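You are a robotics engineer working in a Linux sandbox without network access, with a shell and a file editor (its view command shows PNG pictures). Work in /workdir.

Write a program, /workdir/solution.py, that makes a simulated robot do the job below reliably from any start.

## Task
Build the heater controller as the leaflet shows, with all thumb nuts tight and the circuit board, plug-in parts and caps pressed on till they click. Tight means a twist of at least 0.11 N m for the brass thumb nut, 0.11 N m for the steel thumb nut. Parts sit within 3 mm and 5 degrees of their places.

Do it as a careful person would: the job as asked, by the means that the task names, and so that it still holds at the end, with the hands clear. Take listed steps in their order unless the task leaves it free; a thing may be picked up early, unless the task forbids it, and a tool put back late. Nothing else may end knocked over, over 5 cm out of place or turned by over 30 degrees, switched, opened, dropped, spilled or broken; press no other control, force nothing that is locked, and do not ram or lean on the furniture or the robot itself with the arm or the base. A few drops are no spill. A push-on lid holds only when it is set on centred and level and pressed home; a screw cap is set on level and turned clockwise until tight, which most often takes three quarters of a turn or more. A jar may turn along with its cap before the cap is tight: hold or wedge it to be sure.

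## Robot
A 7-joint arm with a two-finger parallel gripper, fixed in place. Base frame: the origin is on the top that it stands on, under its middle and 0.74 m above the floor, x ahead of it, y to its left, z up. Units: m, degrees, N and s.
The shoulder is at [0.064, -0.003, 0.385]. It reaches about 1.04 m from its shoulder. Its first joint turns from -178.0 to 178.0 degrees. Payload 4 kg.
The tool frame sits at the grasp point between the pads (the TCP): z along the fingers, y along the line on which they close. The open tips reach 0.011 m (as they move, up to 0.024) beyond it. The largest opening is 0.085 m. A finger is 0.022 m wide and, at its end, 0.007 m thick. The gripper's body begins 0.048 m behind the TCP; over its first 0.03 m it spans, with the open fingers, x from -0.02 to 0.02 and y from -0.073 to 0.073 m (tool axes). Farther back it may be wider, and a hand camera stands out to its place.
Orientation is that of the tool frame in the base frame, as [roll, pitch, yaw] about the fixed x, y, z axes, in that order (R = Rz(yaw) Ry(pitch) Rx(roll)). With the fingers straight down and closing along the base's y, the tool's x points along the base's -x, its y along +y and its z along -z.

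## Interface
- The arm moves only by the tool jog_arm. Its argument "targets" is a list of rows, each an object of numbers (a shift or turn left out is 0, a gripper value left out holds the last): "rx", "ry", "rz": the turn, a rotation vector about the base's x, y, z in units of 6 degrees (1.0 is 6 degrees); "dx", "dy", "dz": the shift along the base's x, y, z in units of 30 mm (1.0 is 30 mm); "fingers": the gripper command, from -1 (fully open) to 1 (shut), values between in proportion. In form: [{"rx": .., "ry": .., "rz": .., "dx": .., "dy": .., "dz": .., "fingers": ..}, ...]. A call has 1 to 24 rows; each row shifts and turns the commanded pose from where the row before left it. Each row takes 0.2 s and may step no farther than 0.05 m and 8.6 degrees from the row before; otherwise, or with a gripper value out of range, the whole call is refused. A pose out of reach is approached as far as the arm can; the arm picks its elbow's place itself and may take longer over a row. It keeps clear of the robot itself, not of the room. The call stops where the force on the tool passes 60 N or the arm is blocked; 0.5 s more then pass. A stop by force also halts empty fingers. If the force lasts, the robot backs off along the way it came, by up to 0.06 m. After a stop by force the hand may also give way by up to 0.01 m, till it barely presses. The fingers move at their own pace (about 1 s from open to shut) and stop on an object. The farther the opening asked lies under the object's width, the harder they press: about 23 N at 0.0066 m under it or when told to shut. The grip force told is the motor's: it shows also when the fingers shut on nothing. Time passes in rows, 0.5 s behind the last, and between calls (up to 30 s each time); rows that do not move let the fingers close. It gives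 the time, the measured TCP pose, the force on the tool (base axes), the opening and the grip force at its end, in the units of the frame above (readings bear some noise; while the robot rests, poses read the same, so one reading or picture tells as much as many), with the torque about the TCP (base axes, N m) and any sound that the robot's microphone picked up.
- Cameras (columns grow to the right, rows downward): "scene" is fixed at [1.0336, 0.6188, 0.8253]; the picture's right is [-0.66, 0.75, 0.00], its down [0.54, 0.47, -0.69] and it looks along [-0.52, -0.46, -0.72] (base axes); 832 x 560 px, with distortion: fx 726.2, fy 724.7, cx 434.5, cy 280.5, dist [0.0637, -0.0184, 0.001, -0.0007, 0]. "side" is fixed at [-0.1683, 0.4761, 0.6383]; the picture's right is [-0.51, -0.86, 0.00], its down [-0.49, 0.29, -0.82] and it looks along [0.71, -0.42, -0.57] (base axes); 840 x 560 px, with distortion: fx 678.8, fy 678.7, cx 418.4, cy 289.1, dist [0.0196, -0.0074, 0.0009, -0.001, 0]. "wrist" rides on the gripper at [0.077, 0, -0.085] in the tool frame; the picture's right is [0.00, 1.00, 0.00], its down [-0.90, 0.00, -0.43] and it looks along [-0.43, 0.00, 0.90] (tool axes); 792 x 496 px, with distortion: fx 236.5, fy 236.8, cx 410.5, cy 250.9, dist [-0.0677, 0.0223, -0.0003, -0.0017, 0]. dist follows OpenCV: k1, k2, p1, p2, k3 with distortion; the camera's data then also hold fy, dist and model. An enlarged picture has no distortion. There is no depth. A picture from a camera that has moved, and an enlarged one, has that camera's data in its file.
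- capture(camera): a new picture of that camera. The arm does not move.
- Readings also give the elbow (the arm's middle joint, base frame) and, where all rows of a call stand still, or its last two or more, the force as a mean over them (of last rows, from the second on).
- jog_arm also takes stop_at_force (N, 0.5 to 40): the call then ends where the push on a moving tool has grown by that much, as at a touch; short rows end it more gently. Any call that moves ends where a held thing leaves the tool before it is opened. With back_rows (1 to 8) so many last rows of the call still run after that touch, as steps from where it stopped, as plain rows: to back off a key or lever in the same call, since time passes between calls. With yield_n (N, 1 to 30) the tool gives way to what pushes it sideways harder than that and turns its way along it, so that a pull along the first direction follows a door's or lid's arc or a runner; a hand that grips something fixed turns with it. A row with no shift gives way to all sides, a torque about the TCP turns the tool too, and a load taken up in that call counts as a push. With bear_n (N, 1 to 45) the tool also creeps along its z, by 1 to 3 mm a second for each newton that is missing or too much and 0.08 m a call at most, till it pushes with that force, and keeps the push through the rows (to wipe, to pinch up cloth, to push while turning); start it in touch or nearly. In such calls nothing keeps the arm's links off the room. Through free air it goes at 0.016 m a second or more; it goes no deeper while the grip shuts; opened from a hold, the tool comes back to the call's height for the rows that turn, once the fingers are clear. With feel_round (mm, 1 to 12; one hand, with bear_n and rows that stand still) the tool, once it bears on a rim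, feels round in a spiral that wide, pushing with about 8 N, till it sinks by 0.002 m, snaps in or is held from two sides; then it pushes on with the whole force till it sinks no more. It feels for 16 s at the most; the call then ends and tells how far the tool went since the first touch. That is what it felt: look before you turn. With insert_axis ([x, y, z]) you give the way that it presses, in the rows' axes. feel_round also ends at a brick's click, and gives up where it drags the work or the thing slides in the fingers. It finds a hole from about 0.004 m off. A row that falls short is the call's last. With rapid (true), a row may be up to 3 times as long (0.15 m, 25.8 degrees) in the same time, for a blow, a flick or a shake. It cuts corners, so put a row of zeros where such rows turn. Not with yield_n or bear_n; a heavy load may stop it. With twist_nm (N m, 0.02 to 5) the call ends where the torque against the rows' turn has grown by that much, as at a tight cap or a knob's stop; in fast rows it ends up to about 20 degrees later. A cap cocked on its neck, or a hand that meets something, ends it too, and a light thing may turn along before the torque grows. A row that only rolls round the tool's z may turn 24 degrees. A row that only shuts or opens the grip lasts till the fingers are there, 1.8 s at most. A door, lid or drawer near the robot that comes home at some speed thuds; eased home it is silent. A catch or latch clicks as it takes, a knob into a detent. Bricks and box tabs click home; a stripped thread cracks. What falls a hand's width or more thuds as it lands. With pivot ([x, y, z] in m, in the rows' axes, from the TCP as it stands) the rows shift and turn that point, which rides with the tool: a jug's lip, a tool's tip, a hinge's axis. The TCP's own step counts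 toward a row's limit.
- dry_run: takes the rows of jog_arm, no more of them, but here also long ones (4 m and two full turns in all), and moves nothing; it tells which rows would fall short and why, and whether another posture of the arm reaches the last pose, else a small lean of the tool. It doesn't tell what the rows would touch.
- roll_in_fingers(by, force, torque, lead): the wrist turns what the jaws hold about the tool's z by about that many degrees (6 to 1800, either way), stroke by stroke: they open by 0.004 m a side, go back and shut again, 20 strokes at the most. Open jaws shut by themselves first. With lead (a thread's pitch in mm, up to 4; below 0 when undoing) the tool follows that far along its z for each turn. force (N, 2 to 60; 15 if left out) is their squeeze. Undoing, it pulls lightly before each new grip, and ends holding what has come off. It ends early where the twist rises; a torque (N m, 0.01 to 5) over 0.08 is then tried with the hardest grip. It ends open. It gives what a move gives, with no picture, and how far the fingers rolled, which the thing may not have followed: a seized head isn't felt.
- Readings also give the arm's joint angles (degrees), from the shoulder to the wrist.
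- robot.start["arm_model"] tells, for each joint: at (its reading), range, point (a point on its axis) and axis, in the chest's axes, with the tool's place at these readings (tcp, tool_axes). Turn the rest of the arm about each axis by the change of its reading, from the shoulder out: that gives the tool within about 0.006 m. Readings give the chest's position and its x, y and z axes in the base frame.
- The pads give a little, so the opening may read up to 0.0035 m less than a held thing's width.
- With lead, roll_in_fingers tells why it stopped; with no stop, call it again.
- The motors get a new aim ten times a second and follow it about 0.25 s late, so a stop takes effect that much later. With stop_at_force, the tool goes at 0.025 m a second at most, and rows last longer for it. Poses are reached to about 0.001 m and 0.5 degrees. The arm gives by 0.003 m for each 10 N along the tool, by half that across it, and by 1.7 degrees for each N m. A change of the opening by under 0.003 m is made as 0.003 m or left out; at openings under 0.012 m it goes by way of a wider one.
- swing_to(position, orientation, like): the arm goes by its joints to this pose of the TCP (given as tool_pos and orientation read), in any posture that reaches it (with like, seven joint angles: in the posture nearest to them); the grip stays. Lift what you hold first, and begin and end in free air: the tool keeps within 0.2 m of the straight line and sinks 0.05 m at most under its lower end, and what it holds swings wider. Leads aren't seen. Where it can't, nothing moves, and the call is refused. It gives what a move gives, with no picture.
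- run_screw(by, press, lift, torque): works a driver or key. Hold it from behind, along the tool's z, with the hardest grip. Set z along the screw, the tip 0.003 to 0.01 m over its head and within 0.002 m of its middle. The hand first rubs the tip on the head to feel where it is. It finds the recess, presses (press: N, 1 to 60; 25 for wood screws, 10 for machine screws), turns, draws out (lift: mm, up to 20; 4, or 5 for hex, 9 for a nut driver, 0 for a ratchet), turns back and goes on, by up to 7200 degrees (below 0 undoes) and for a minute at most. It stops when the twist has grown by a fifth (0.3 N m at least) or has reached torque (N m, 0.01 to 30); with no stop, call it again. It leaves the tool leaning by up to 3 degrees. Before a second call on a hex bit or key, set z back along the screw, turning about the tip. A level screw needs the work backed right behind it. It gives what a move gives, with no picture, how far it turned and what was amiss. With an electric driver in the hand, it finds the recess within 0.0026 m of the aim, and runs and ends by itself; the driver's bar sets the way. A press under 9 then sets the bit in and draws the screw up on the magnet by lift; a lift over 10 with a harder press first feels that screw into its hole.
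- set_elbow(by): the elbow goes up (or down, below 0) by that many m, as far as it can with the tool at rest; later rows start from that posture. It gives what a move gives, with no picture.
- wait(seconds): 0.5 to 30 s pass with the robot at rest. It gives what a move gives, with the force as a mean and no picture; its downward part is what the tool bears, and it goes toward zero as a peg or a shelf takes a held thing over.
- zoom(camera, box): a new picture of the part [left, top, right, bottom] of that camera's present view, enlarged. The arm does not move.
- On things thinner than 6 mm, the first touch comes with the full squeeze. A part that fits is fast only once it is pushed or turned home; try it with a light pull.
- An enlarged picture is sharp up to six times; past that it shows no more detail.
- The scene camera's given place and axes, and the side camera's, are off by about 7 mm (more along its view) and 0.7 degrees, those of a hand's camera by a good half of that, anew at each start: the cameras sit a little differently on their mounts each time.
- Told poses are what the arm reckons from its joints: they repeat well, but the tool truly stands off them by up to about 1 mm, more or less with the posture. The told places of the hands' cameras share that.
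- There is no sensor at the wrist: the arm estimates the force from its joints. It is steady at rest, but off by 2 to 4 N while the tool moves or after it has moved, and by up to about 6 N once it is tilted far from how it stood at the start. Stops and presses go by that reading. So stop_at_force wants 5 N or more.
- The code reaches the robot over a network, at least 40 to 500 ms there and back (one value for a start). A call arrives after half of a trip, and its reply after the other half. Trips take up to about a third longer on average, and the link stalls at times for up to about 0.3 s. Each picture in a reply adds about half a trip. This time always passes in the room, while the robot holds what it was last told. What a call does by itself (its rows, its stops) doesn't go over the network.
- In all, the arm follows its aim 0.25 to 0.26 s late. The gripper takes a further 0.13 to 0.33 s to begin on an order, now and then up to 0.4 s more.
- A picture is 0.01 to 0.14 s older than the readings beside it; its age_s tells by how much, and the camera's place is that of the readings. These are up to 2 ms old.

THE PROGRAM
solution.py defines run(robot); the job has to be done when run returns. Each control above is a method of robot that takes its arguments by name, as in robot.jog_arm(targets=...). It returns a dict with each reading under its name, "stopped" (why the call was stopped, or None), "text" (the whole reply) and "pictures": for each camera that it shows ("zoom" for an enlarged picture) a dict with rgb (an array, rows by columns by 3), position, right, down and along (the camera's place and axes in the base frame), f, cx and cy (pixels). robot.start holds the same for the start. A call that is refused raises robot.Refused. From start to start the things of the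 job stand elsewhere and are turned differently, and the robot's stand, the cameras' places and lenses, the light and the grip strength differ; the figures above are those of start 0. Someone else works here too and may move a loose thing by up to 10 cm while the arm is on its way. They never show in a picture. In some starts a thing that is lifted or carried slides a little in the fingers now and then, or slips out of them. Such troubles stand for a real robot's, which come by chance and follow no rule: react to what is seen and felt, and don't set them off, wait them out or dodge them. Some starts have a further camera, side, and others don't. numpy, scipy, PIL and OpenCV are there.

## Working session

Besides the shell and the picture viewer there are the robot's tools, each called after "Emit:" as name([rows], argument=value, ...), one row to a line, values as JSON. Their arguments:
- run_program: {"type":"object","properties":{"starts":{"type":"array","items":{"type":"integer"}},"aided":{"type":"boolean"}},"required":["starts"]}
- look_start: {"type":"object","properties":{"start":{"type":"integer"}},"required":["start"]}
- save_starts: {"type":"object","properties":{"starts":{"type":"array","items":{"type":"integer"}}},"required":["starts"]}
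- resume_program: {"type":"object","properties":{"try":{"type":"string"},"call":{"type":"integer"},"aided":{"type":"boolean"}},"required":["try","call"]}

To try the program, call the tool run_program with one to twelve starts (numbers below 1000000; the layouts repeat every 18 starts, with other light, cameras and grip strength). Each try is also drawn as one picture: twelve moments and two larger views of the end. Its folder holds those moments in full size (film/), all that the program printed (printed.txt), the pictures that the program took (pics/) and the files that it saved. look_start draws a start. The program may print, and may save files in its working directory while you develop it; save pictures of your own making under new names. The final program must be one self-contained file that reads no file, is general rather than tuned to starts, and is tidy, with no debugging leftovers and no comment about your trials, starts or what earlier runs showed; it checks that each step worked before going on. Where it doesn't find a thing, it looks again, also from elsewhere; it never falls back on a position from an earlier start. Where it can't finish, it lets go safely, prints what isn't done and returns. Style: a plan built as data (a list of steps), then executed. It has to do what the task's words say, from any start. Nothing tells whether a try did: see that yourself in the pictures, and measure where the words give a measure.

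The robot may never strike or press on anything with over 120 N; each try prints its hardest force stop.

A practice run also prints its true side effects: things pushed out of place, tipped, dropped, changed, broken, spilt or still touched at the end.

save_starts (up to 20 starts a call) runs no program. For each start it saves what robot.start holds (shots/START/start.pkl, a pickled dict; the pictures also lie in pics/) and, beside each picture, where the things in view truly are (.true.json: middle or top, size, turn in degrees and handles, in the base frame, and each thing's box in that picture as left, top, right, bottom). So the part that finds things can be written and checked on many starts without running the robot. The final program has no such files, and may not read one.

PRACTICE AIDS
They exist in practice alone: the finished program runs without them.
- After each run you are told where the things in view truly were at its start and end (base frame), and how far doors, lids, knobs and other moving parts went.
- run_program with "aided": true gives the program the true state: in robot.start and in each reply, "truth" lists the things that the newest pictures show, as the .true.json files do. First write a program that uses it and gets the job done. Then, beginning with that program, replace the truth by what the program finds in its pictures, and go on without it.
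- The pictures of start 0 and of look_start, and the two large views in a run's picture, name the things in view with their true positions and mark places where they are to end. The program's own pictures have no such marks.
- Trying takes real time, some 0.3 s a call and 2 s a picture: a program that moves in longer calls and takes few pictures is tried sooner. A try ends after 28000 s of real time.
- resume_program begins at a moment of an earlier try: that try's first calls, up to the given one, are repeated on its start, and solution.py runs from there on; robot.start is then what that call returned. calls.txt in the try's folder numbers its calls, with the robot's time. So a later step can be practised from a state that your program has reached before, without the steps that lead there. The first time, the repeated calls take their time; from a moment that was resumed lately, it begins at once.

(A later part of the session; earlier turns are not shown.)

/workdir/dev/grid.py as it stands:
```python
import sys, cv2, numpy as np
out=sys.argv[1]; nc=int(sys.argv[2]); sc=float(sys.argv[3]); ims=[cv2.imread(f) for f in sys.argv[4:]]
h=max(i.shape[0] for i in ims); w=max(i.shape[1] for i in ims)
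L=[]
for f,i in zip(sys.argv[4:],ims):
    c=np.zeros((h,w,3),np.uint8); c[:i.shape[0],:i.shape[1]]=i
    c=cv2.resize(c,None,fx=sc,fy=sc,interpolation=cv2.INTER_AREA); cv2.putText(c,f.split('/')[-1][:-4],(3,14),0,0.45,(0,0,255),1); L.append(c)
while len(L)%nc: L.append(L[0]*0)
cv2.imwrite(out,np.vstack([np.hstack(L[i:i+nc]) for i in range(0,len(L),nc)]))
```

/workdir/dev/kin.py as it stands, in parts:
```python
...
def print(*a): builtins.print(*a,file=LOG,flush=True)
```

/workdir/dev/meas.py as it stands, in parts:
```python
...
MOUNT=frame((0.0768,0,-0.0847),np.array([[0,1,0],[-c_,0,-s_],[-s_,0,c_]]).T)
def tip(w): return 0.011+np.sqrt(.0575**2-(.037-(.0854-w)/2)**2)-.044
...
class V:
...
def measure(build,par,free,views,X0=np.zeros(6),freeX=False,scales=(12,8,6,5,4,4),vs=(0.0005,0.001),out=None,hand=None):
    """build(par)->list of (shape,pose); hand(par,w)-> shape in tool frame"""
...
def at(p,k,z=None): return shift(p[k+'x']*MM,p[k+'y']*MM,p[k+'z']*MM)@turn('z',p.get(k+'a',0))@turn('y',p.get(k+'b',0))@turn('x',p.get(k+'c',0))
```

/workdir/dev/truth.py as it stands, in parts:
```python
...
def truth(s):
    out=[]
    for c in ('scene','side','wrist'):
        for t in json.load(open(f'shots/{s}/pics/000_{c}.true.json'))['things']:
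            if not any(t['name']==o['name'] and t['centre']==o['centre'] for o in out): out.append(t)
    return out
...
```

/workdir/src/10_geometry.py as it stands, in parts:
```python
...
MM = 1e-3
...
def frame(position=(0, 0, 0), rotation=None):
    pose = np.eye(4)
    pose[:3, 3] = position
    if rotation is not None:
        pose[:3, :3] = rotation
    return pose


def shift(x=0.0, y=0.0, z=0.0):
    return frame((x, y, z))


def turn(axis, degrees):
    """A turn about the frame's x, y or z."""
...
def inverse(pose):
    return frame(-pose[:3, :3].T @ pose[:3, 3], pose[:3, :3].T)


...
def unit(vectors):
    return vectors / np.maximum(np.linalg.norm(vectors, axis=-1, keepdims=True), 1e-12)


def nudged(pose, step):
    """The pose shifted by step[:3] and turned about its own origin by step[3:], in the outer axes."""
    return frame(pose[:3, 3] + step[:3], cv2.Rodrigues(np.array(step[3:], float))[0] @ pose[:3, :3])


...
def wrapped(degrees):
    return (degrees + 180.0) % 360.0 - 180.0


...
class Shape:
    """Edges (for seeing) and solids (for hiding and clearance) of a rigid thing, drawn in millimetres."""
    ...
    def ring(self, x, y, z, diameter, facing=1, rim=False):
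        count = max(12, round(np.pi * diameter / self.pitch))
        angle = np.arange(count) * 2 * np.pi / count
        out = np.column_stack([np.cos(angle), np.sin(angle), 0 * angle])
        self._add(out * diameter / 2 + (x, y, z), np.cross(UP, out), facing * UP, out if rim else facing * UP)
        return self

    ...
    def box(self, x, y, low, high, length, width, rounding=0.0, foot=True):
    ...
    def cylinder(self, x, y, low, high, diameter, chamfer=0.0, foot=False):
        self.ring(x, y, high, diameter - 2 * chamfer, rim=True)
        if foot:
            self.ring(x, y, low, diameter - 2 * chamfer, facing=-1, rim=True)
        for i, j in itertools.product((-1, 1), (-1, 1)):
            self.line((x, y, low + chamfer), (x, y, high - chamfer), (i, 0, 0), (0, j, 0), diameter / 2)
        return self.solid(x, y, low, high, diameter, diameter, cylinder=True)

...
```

View /workdir/dev/t.png

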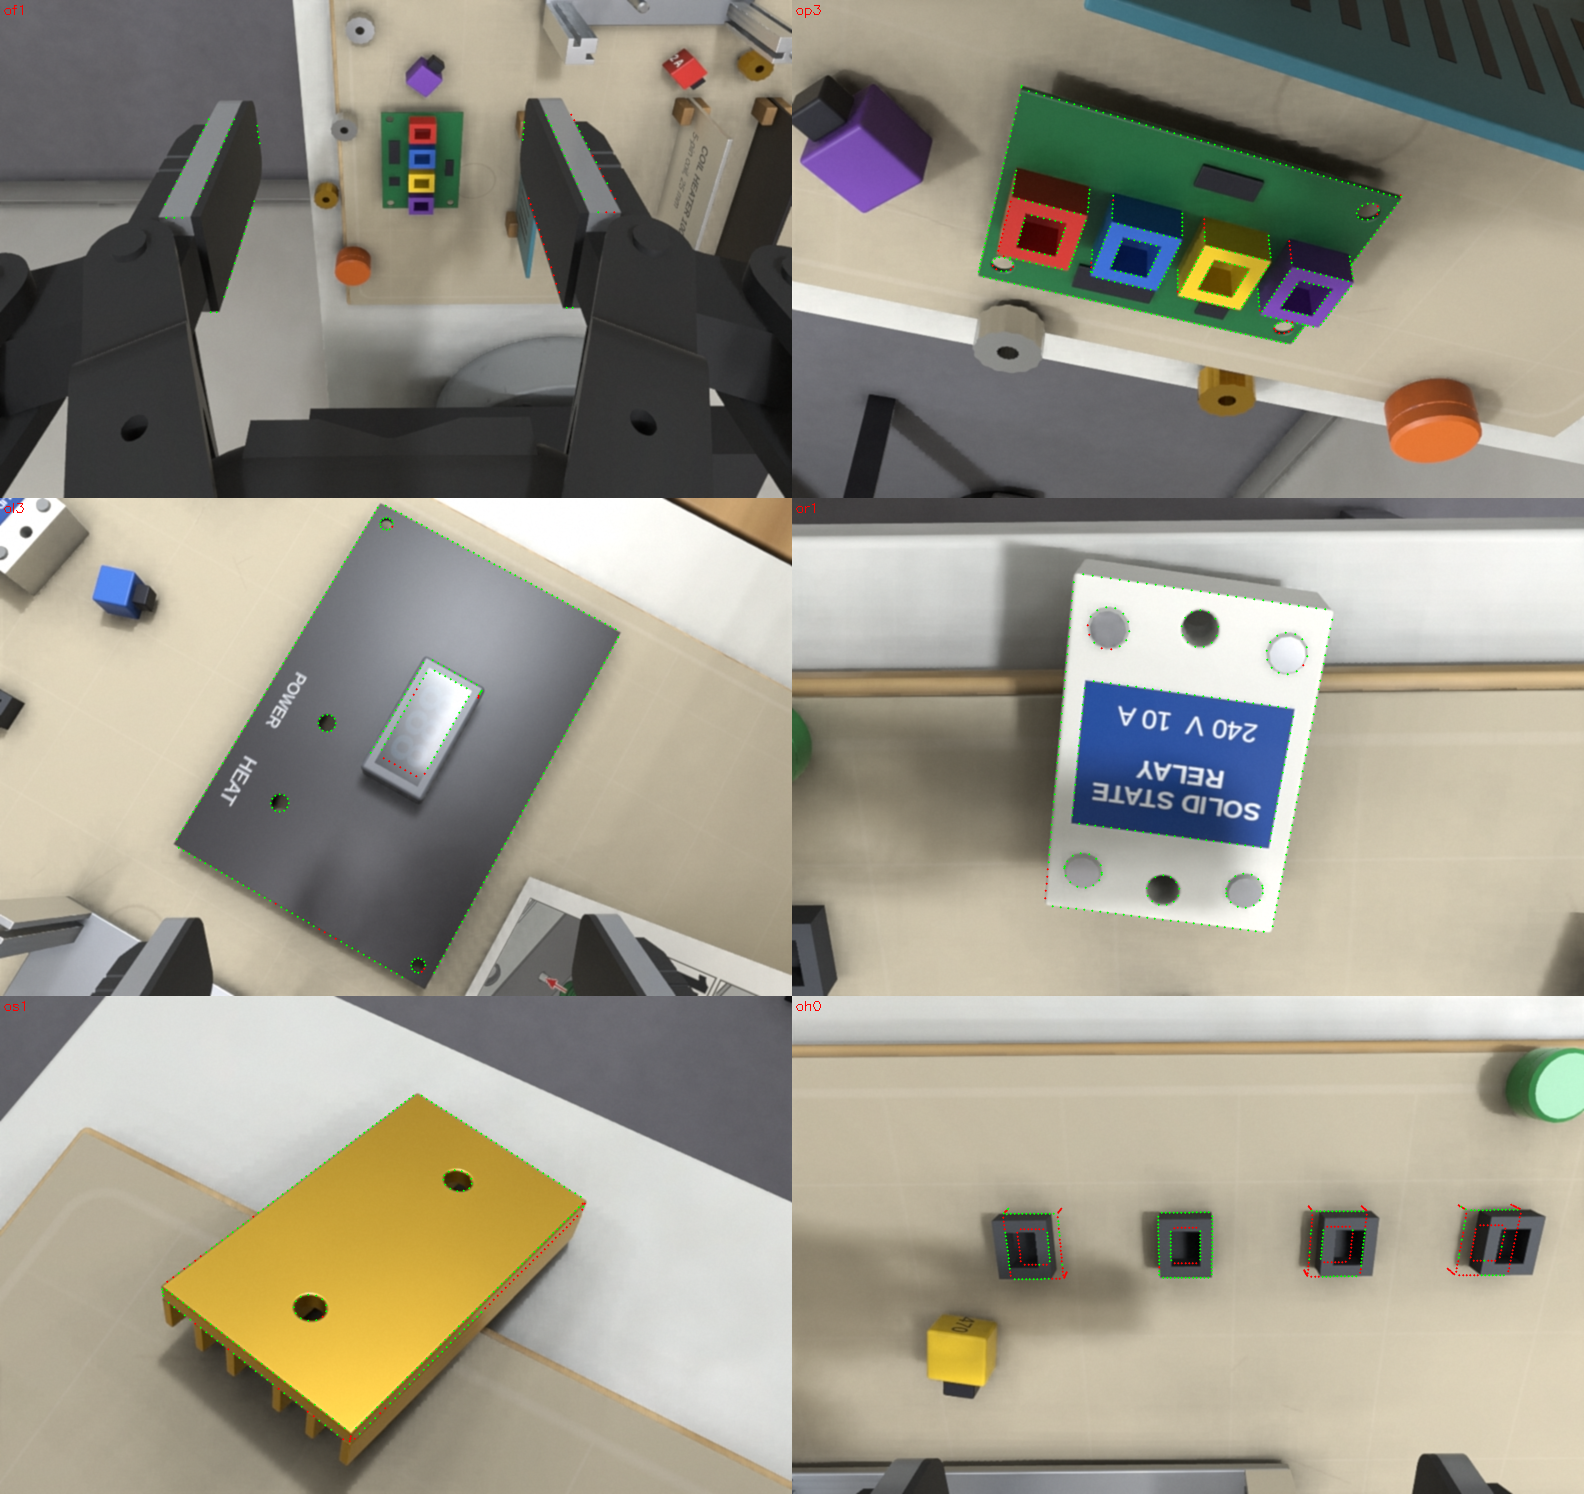

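```bash
cd /workdir
cat > dev/m_small.py <<'EOF'
exec(open('/workdir/dev/meas.py').read())
bp,X=pickle.load(open('dev/base_par2.pkl','rb'))
def G(p): return type('G',(),p)
D='runs/005_start0/'; E='runs/004_start0/'
which=sys.argv[1:]
def ray(f,u,v_,z=None):
    v=V(f); c=v.tool@nudged(MOUNT,X); r=c[:3,:3]@[(u-v.cx)/v.f,(v_-v.cy)/v.f,1]
    return np.round((c[:3,3]+r*(z*MM-c[2,3])/r[2])*1e3,1) if z is not None else (c[:3,3],unit(r))
if 'plug' in which:
    def b(p):
        g=G(p); s=Shape(1.0).box(0,0,-g.h,0,g.L,g.W,rounding=g.r).box(0,0,-g.H,-g.h+2,g.l,g.w,rounding=g.r2)
        return [(s,at(p,'P')@turn('y',90)@shift(z=0.008))]
    for P0,vs in [(dict(Px=509.,Py=103.,Pa=80.),[E+'plug0.pkl',E+'plug1.pkl',D+'hold0.pkl',D+'hold1.pkl',D+'hold2.pkl']),(dict(Px=391.,Py=129.5,Pa=142.),[D+f'pcb{i}.pkl' for i in range(4)]+[E+'pcb0.pkl',E+'pcb1.pkl'])]:
        p=dict(P0,Pz=18.,h=17.,L=14.,W=18.,r=0.8,H=24.,l=8.,w=10.,r2=0.8); vs=[V(f) for f in vs]
        p,_,_=measure(b,p,['Px','Py','Pa'],vs,X,scales=(24,16,10,8),vs=(0.0002,0.0005))
        p,_,dv=measure(b,p,[k for k in p if k not in('r','r2')],vs,X,scales=(12,10,8,6,5,4,3),out='dev/og',vs=(0.0002,0.0005))
if 'cyl' in which:
    def b(p):
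        g=G(p); s=Shape(1.0).cylinder(0,0,0,g.h,g.d,g.c,foot=True)
        if 'hd' in p: s.ring(0,0,g.h,g.hd)
        return [(s,at(p,'P'))]
    pv=[D+f'pcb{i}.pkl' for i in range(4)]+[E+'pcb0.pkl',E+'pcb1.pkl']
    print(ray(D+'pcb3.pkl',1436-792,435,25),ray(E+'relay0.pkl',636,386,25))
    for nm,p,vs in [('n',dict(Px=352.,Py=183.5,Pz=11.,h=12.,d=17.5,c=0.,hd=5.),pv),('o',dict(Px=211.,Py=181.,Pz=11.,h=14.,d=28.,c=1.),[D+'pcb3.pkl',D+'pan1.pkl',D+'pan2.pkl',D+'fz85.pkl',D+'stand.pkl']),('gr',dict(Px=671.,Py=179.5,Pz=11.,h=14.,d=18.,c=1.),[E+'relay0.pkl',E+'relay1.pkl',D+'hold0.pkl',D+'hold1.pkl',D+'hold2.pkl',D+'relay2.pkl'])]:
        vs=[V(f) for f in vs]
        p,_,_=measure(b,p,['Px','Py','h','d'],vs,X,scales=(24,16,10,8),vs=(0.0002,0.0005))
        p,_,dv=measure(b,p,[k for k in p if k!='Pz'],vs,X,scales=(8,6,5,4,3),out='dev/oc'+nm,vs=(0.0002,0.0005))
if 'pan' in which:
    def b(p):
        g=G(p); o=[]
        for k,L in zip('ABCD',(g.l,g.l,g.L,g.L)):
            o.append((Shape(3).box(0,0,0,g.h,L,g.t,foot=False),at(p,k)))
            s=Shape(1.5)
            for i,j in itertools.product((-1,1),(-1,1)): s.box(i*(L/2-g.fx),j*g.fy,0,g.fh,g.fl,g.fw,rounding=1,foot=False)
            o.append((s,shift(p[k+'x']*MM,p[k+'v']*MM,0.011)))
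        return o
    p=dict(l=107.,L=167.,h=50.,t=3.,fx=10.,fy=6.,fh=14.,fl=14.,fw=8.)
    for k,x,y in zip('ABCD',(307,267,287,287),(56,3,-52,-107)): p.update({k+'x':x+0.,k+'y':y+0.5,k+'v':y+0.5,k+'z':11.,k+'c':0.})
    vs=[V(D+f'pan{i}.pkl') for i in range(3)]+[V(D+'fz85.pkl'),V(D+'pcb2.pkl')]
    p,_,dv=measure(b,p,[k for k in p if k[1:]!='z' and k!='t'],vs,X,scales=(10,10,8,8,6,5,4,3),out='dev/oq',vs=(0.0002,0.0005))
    p,_,dv=measure(b,p,['t'],vs,X,scales=(3,3),vs=(0.0002,0.0005))
EOF
python3 dev/m_small.py plug cyl pan | sed 's/X .*rms.*//'; python3 dev/grid.py dev/t.png 2 0.5 dev/{og5,ocn3,oco0,ocgr0,oq0,oq1}.png
```

```text
n 483 med 0.24 
{'Px': 509.93, 'Py': 103.13, 'Pa': 79.77}
n 481 med 0.16 
{'Px': 510.05, 'Py': 103.08, 'Pa': 79.85, 'Pz': 18.38, 'h': 16.9, 'L': 13.89, 'W': 17.89, 'H': 23.78, 'l': 7.72, 'w': 10.08}
n 500 med 0.31 
{'Px': 390.49, 'Py': 129.97, 'Pa': 140.58}
n 494 med 0.23 
{'Px': 390.46, 'Py': 129.87, 'Pa': 140.61, 'Pz': 18.45, 'h': 16.86, 'L': 13.86, 'W': 17.89, 'H': 23.87, 'l': 8.03, 'w': 9.87}
[219.5 181.   25. ] [679.5 179.3  25. ]
n 647 med 0.77 
{'Px': 352.07, 'Py': 183.4, 'h': 12.33, 'd': 18.1}
n 643 med 0.47 
{'Px': 352.04, 'Py': 183.34, 'h': 12.54, 'd': 18.27, 'c': 0.1, 'hd': 5.69}
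n 379 med 0.65 
{'Px': 219.12, 'Py': 182.9, 'h': 14.02, 'd': 29.25}
n 541 med 0.35 
{'Px': 218.86, 'Py': 183.13, 'h': 13.72, 'd': 27.49, 'c': 0.03}
n 235 med 1.89 
{'Px': 676.04, 'Py': 180.87, 'h': 8.99, 'd': 20.04}
n 293 med 1.21 
{'Px': 675.98, 'Py': 180.87, 'h': 8.86, 'd': 19.2, 'c': 0.08}
n 2142 med 0.3 
{'l': 106.48, 'L': 166.71, 'h': 49.17, 'fx': 7.65, 'fy': 5.57, 'fh': 13.96, 'fl': 13.87, 'fw': 6.96, 'Ax': 307.07, 'Ay': 55.84, 'Av': 55.69, 'Ac': -1.98, 'Bx': 266.94, 'By': 2.75, 'Bv': 2.84, 'Bc': -1.89, 'Cx': 286.88, 'Cy': -53.71, 'Cv': -52.22, 'Cc': -2.81, 'Dx': 286.64, 'Dy': -107.8, 'Dv': -107.51, 'Dc': -2.45}
n 2142 med 0.28 
{'t': 2.85}
```

View /workdir/dev/t.png

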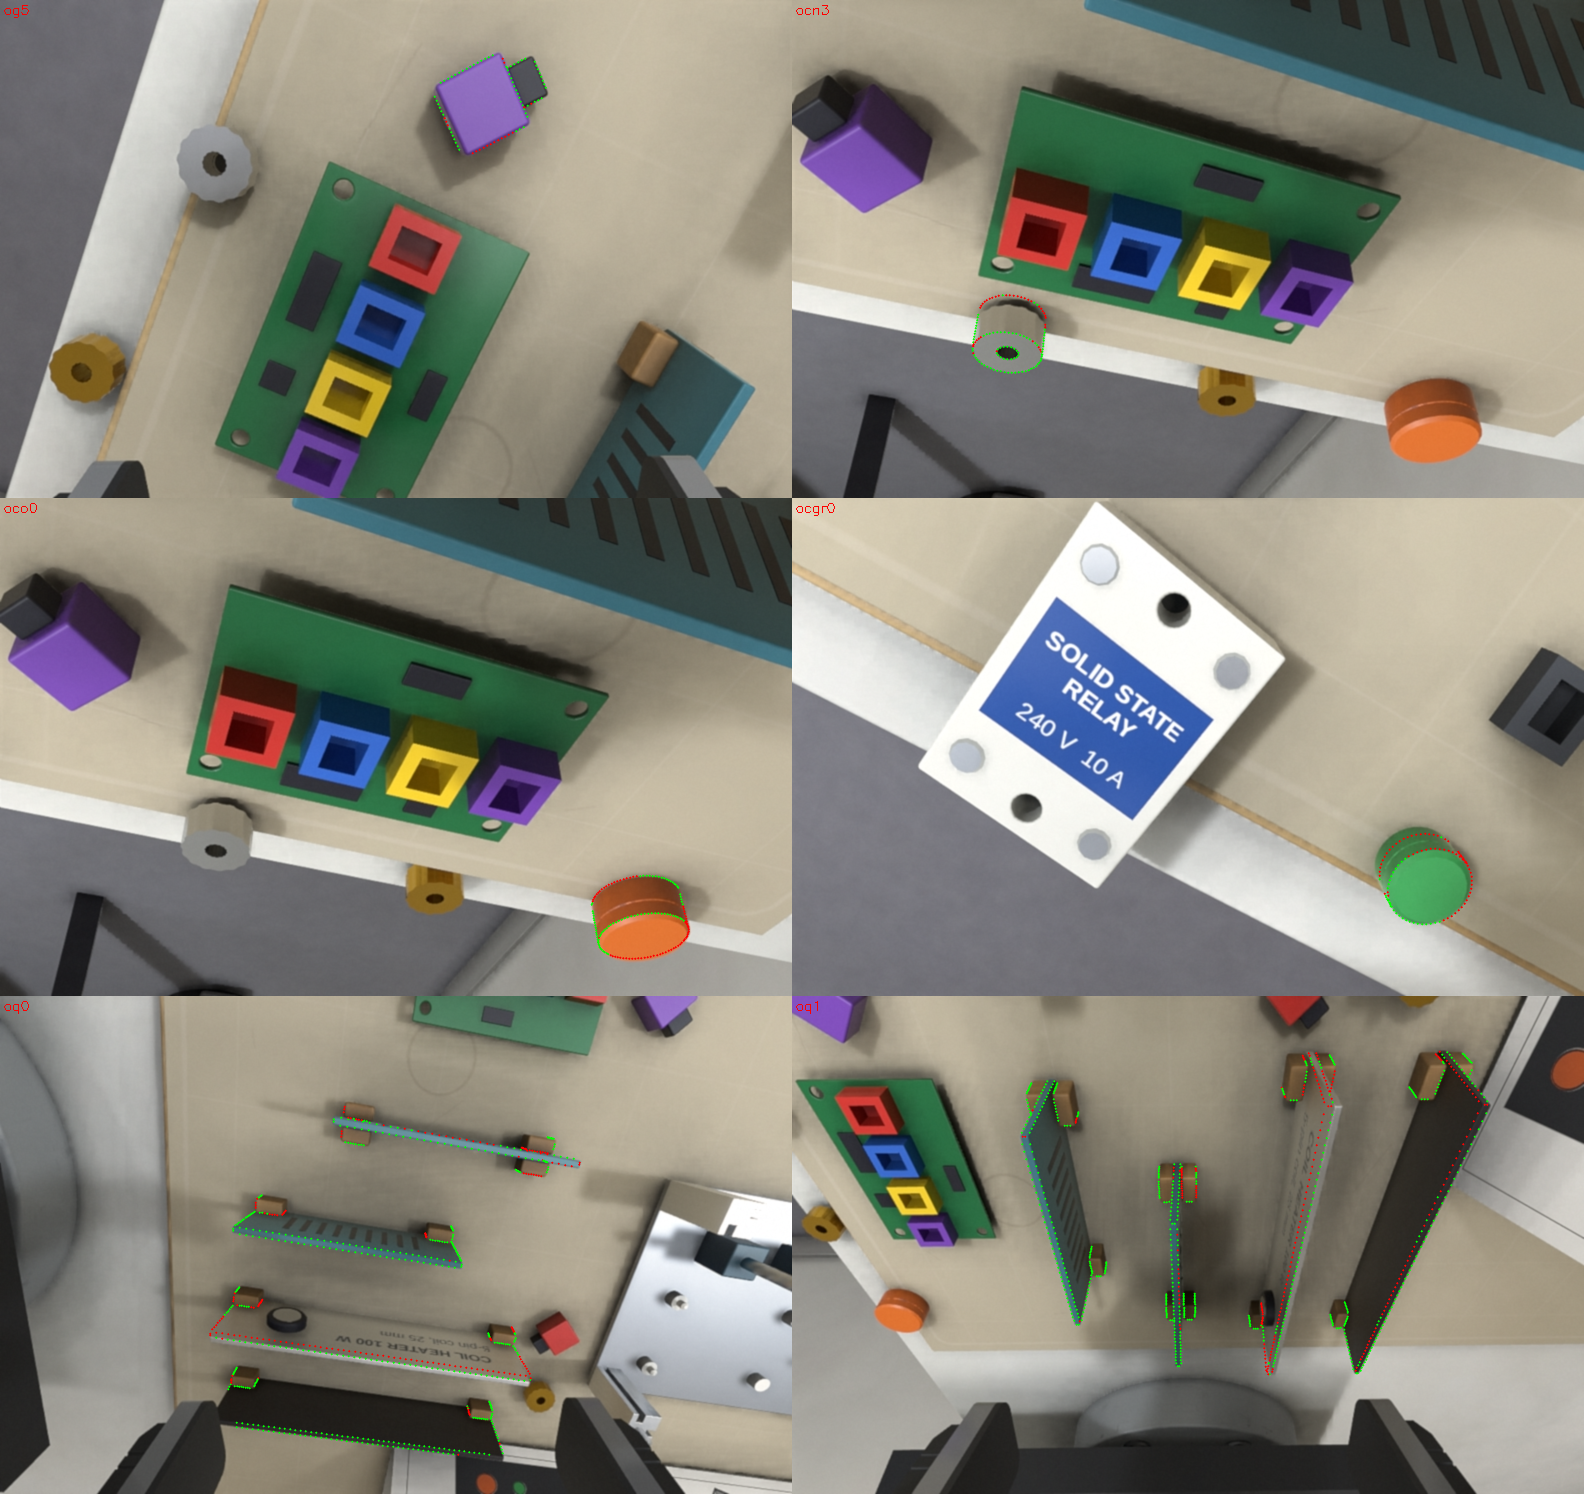

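```bash
cd /workdir; sed -i 's/dict(Px=211.,Py=181.,Pz=11.,h=14.,d=28.,c=1.)/dict(Px=218.5,Py=182.5,Pz=11.4,h=16.,d=28.,c=1.)/; s/dict(Px=671.,Py=179.5,Pz=11.,h=14.,d=18.,c=1.)/dict(Px=677.,Py=179.5,Pz=11.4,h=16.,d=20.,c=1.)/; s/s=Shape(1.0).cylinder(0,0,0,g.h,g.d,g.c,foot=True)/s=Shape(1.0).cylinder(0,0,0,g.h,g.d,g.c)/' dev/m_small.py; sed -i "s/for k,x,y in zip('ABCD',(307,267,287,287),(56,3,-52,-107)): p.update({k+'x':x+0.,k+'y':y+0.5,k+'v':y+0.5,k+'z':11.,k+'c':0.})/for k,x,y,c in zip('ABCD',(307,267,287,287),(55.5,2.5,-52.5,-107.7),(-2,-2,2,-2)): p.update({k+'x':x+0.,k+'y':y,k+'v':y,k+'z':11.4,k+'c':c+0.})/" dev/m_small.py; python3 dev/m_small.py cyl pan | sed 's/X .*rms.*//' | grep -v '^$'
cat > dev/tri2.py <<'EOF'
exec(open('/workdir/dev/meas.py').read())
sys.path.insert(0,'dev'); from truth import truth
bp,X=pickle.load(open('dev/base_par2.pkl','rb'))
def matpose(s):
    T=truth(s); lid=[t for t in T if 'lid' in t['name']][0]; a=round(wrapped(lid['yaw']-180)/45)*45
    return shift(*lid['centre'][:2])@turn('z',a)@shift(-0.76,0.045)
def sray(s,cam,u,v,mat=True):
    c=pickle.load(open(f'shots/{s}/start.pkl','rb'))['pictures'][cam]
    K=np.array([[c['f'],0,c['cx']],[0,c['fy'],c['cy']],[0,0,1]]); x=cv2.undistortPoints(np.array([[[u,v]]],float),K,np.array(c['dist']))[0,0]
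    T=frame(c['position'],np.column_stack([c['right'],c['down'],c['along']]))
    if mat: T=inverse(matpose(s))@T
    return T[:3,3],unit(T[:3,:3]@np.r_[x,1])
def wray(f,u,v_):
    v=V('runs/005_start0/'+f+'.pkl'); c=v.tool@nudged(MOUNT,X); return c[:3,3],unit(c[:3,:3]@[(u-v.cx)/v.f,(v_-v.cy)/v.f,1])
def tri(n,R):
    A=sum(np.eye(3)-np.outer(d,d) for o,d in R); b=sum((np.eye(3)-np.outer(d,d))@o for o,d in R); p=np.linalg.solve(A,b)
    print(n,np.round(p*1e3),[round(1e3*np.linalg.norm(np.cross(p-o,d))) for o,d in R])
def onz(n,r,z): print(n,np.round((r[0]+r[1]*(z*MM-r[0][2])/r[1][2])*1e3,1))
S='scene'
if __name__=='__main__':
  tri('TL',[sray(0,S,62,117),sray(0,'side',529,73),sray(12,S,106,160),sray(16,S,544,62),sray(6,S,131,135),sray(5,S,101,139)])
  tri('TR',[sray(0,S,305,9),sray(0,'side',727,160),sray(12,S,303,47),sray(16,S,742,151),sray(4,S,766,112),sray(6,S,353,59)])
  onz('BL',wray('lid0',566,294),13); onz('BR',wray('pan0',393,450),13)
  tri('mat++',[sray(0,S,240,519),sray(4,S,284,225),sray(16,S,290,222),sray(12,S,330,506)])
  tri('mat+-',[sray(0,S,15,303),sray(12,S,68,343),sray(6,S,74,319),sray(17,S,23,435)])
  tri('mat--',[sray(4,S,816,297),sray(16,S,795,345),sray(9,S,794,335),sray(13,S,760,361)])
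  onz('mat++',wray('sink0',815-792,1281-996),11.4); onz('mat-+',wray('fz85',349,303),11.4); onz('mat-+',wray('pcb3',1556-792,436),11.4)
  onz('tab x',wray('sink0',400,54),0); onz('tab y',wray('relay1',400,24),0); onz('tab y',wray('fz85',303,100),0)
  tri('plate+-',[sray(2,S,372,124,0),sray(6,S,415,130,0),sray(7,S,391,116,0),sray(17,S,370,82,0),sray(12,S,376,88,0),sray(0,S,452,88,0)])
  tri('plate++',[sray(2,S,528,114,0),sray(6,S,578,124,0),sray(7,S,543,150,0),sray(17,S,548,106,0),sray(12,S,518,143,0),sray(0,S,613,167,0),sray(13,S,594,465,0),sray(16,S,610,513,0)])
  tri('plate-+',[sray(7,S,577,113,0),sray(12,S,557,110,0),sray(6,S,560,88,0)])
  tri('pole',[sray(2,S,490,84,0),sray(6,S,540,91,0),sray(7,S,553,111,0),sray(17,S,540,52,0),sray(12,S,535,93,0),sray(0,S,647,108,0),sray(15,S,725,520,0)])
EOF
python3 dev/tri2.py;  python3 dev/grid.py dev/t.png 2 0.5 dev/{oco0,ocgr0}.png
```

```text
[219.5 181.   25. ] [679.5 179.3  25. ]
n 547 med 0.62 
{'Px': 352.05, 'Py': 183.31, 'h': 12.58, 'd': 18.11}
n 543 med 0.4 
{'Px': 352.04, 'Py': 183.34, 'h': 12.55, 'd': 18.28, 'c': 0.11, 'hd': 5.69}
n 378 med 0.67 
{'Px': 219.14, 'Py': 182.89, 'h': 13.63, 'd': 29.27}
n 399 med 0.44 
{'Px': 219.09, 'Py': 182.78, 'h': 13.7, 'd': 27.48, 'c': -0.05}
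n 305 med 0.95 
{'Px': 679.94, 'Py': 179.65, 'h': 14.06, 'd': 18.2}
n 331 med 0.47 
{'Px': 679.85, 'Py': 179.55, 'h': 15.54, 'd': 17.26, 'c': -0.21}
n 2331 med 0.26 
{'l': 106.51, 'L': 166.82, 'h': 48.78, 'fx': 7.69, 'fy': 5.57, 'fh': 13.95, 'fl': 13.89, 'fw': 6.97, 'Ax': 307.08, 'Ay': 55.84, 'Av': 55.69, 'Ac': -2.0, 'Bx': 266.93, 'By': 2.78, 'Bv': 2.84, 'Bc': -1.87, 'Cx': 286.95, 'Cy': -52.42, 'Cv': -52.19, 'Cc': 2.0, 'Dx': 286.61, 'Dy': -107.77, 'Dv': -107.52, 'Dc': -2.44}
n 2329 med 0.25 
{'t': 2.83}
{'red fuse', 'white relay', 'silver socket panel', 'black controller lid', 'purple sensor module', 'brass thumb nut', 'black mains panel', 'green circuit board', 'teal vent panel', 'steel thumb nut', 'gold heat sink', 'blue timer module', 'yellow capacitor'}
TL [ 731. -276.  282.] [7, 6, 8, 5, 10, 15]
TR [ 319. -274.  284.] [6, 6, 15, 6, 11, 7]
BL [ 731.  -131.2   13. ]
BR [ 312.5 -146.1   13. ]
mat++ [886. 189.  20.] [4, 7, 5, 9]
mat+- [ 890. -303.   36.] [4, 9, 2, 6]
mat-- [ 158. -302.   41.] [14, 11, 8, 5]
mat++ [880.  188.1  11.4]
mat-+ [168.1 189.   11.4]
mat-+ [164.3 186.9  11.4]
tab x [949.3 106.3   0. ]
tab y [761.8 217.2   0. ]
tab y [361.7 214.5   0. ]
plate+- [ 121. -127.  104.] [13, 11, 9, 11, 17, 8]
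plate++ [121. 218. 101.] [9, 16, 6, 6, 24, 10, 6, 6]
plate-+ [-80. 224.  87.] [9, 33, 26]
pole [-44. 174. 111.] [9, 19, 7, 4, 22, 4, 7]
```

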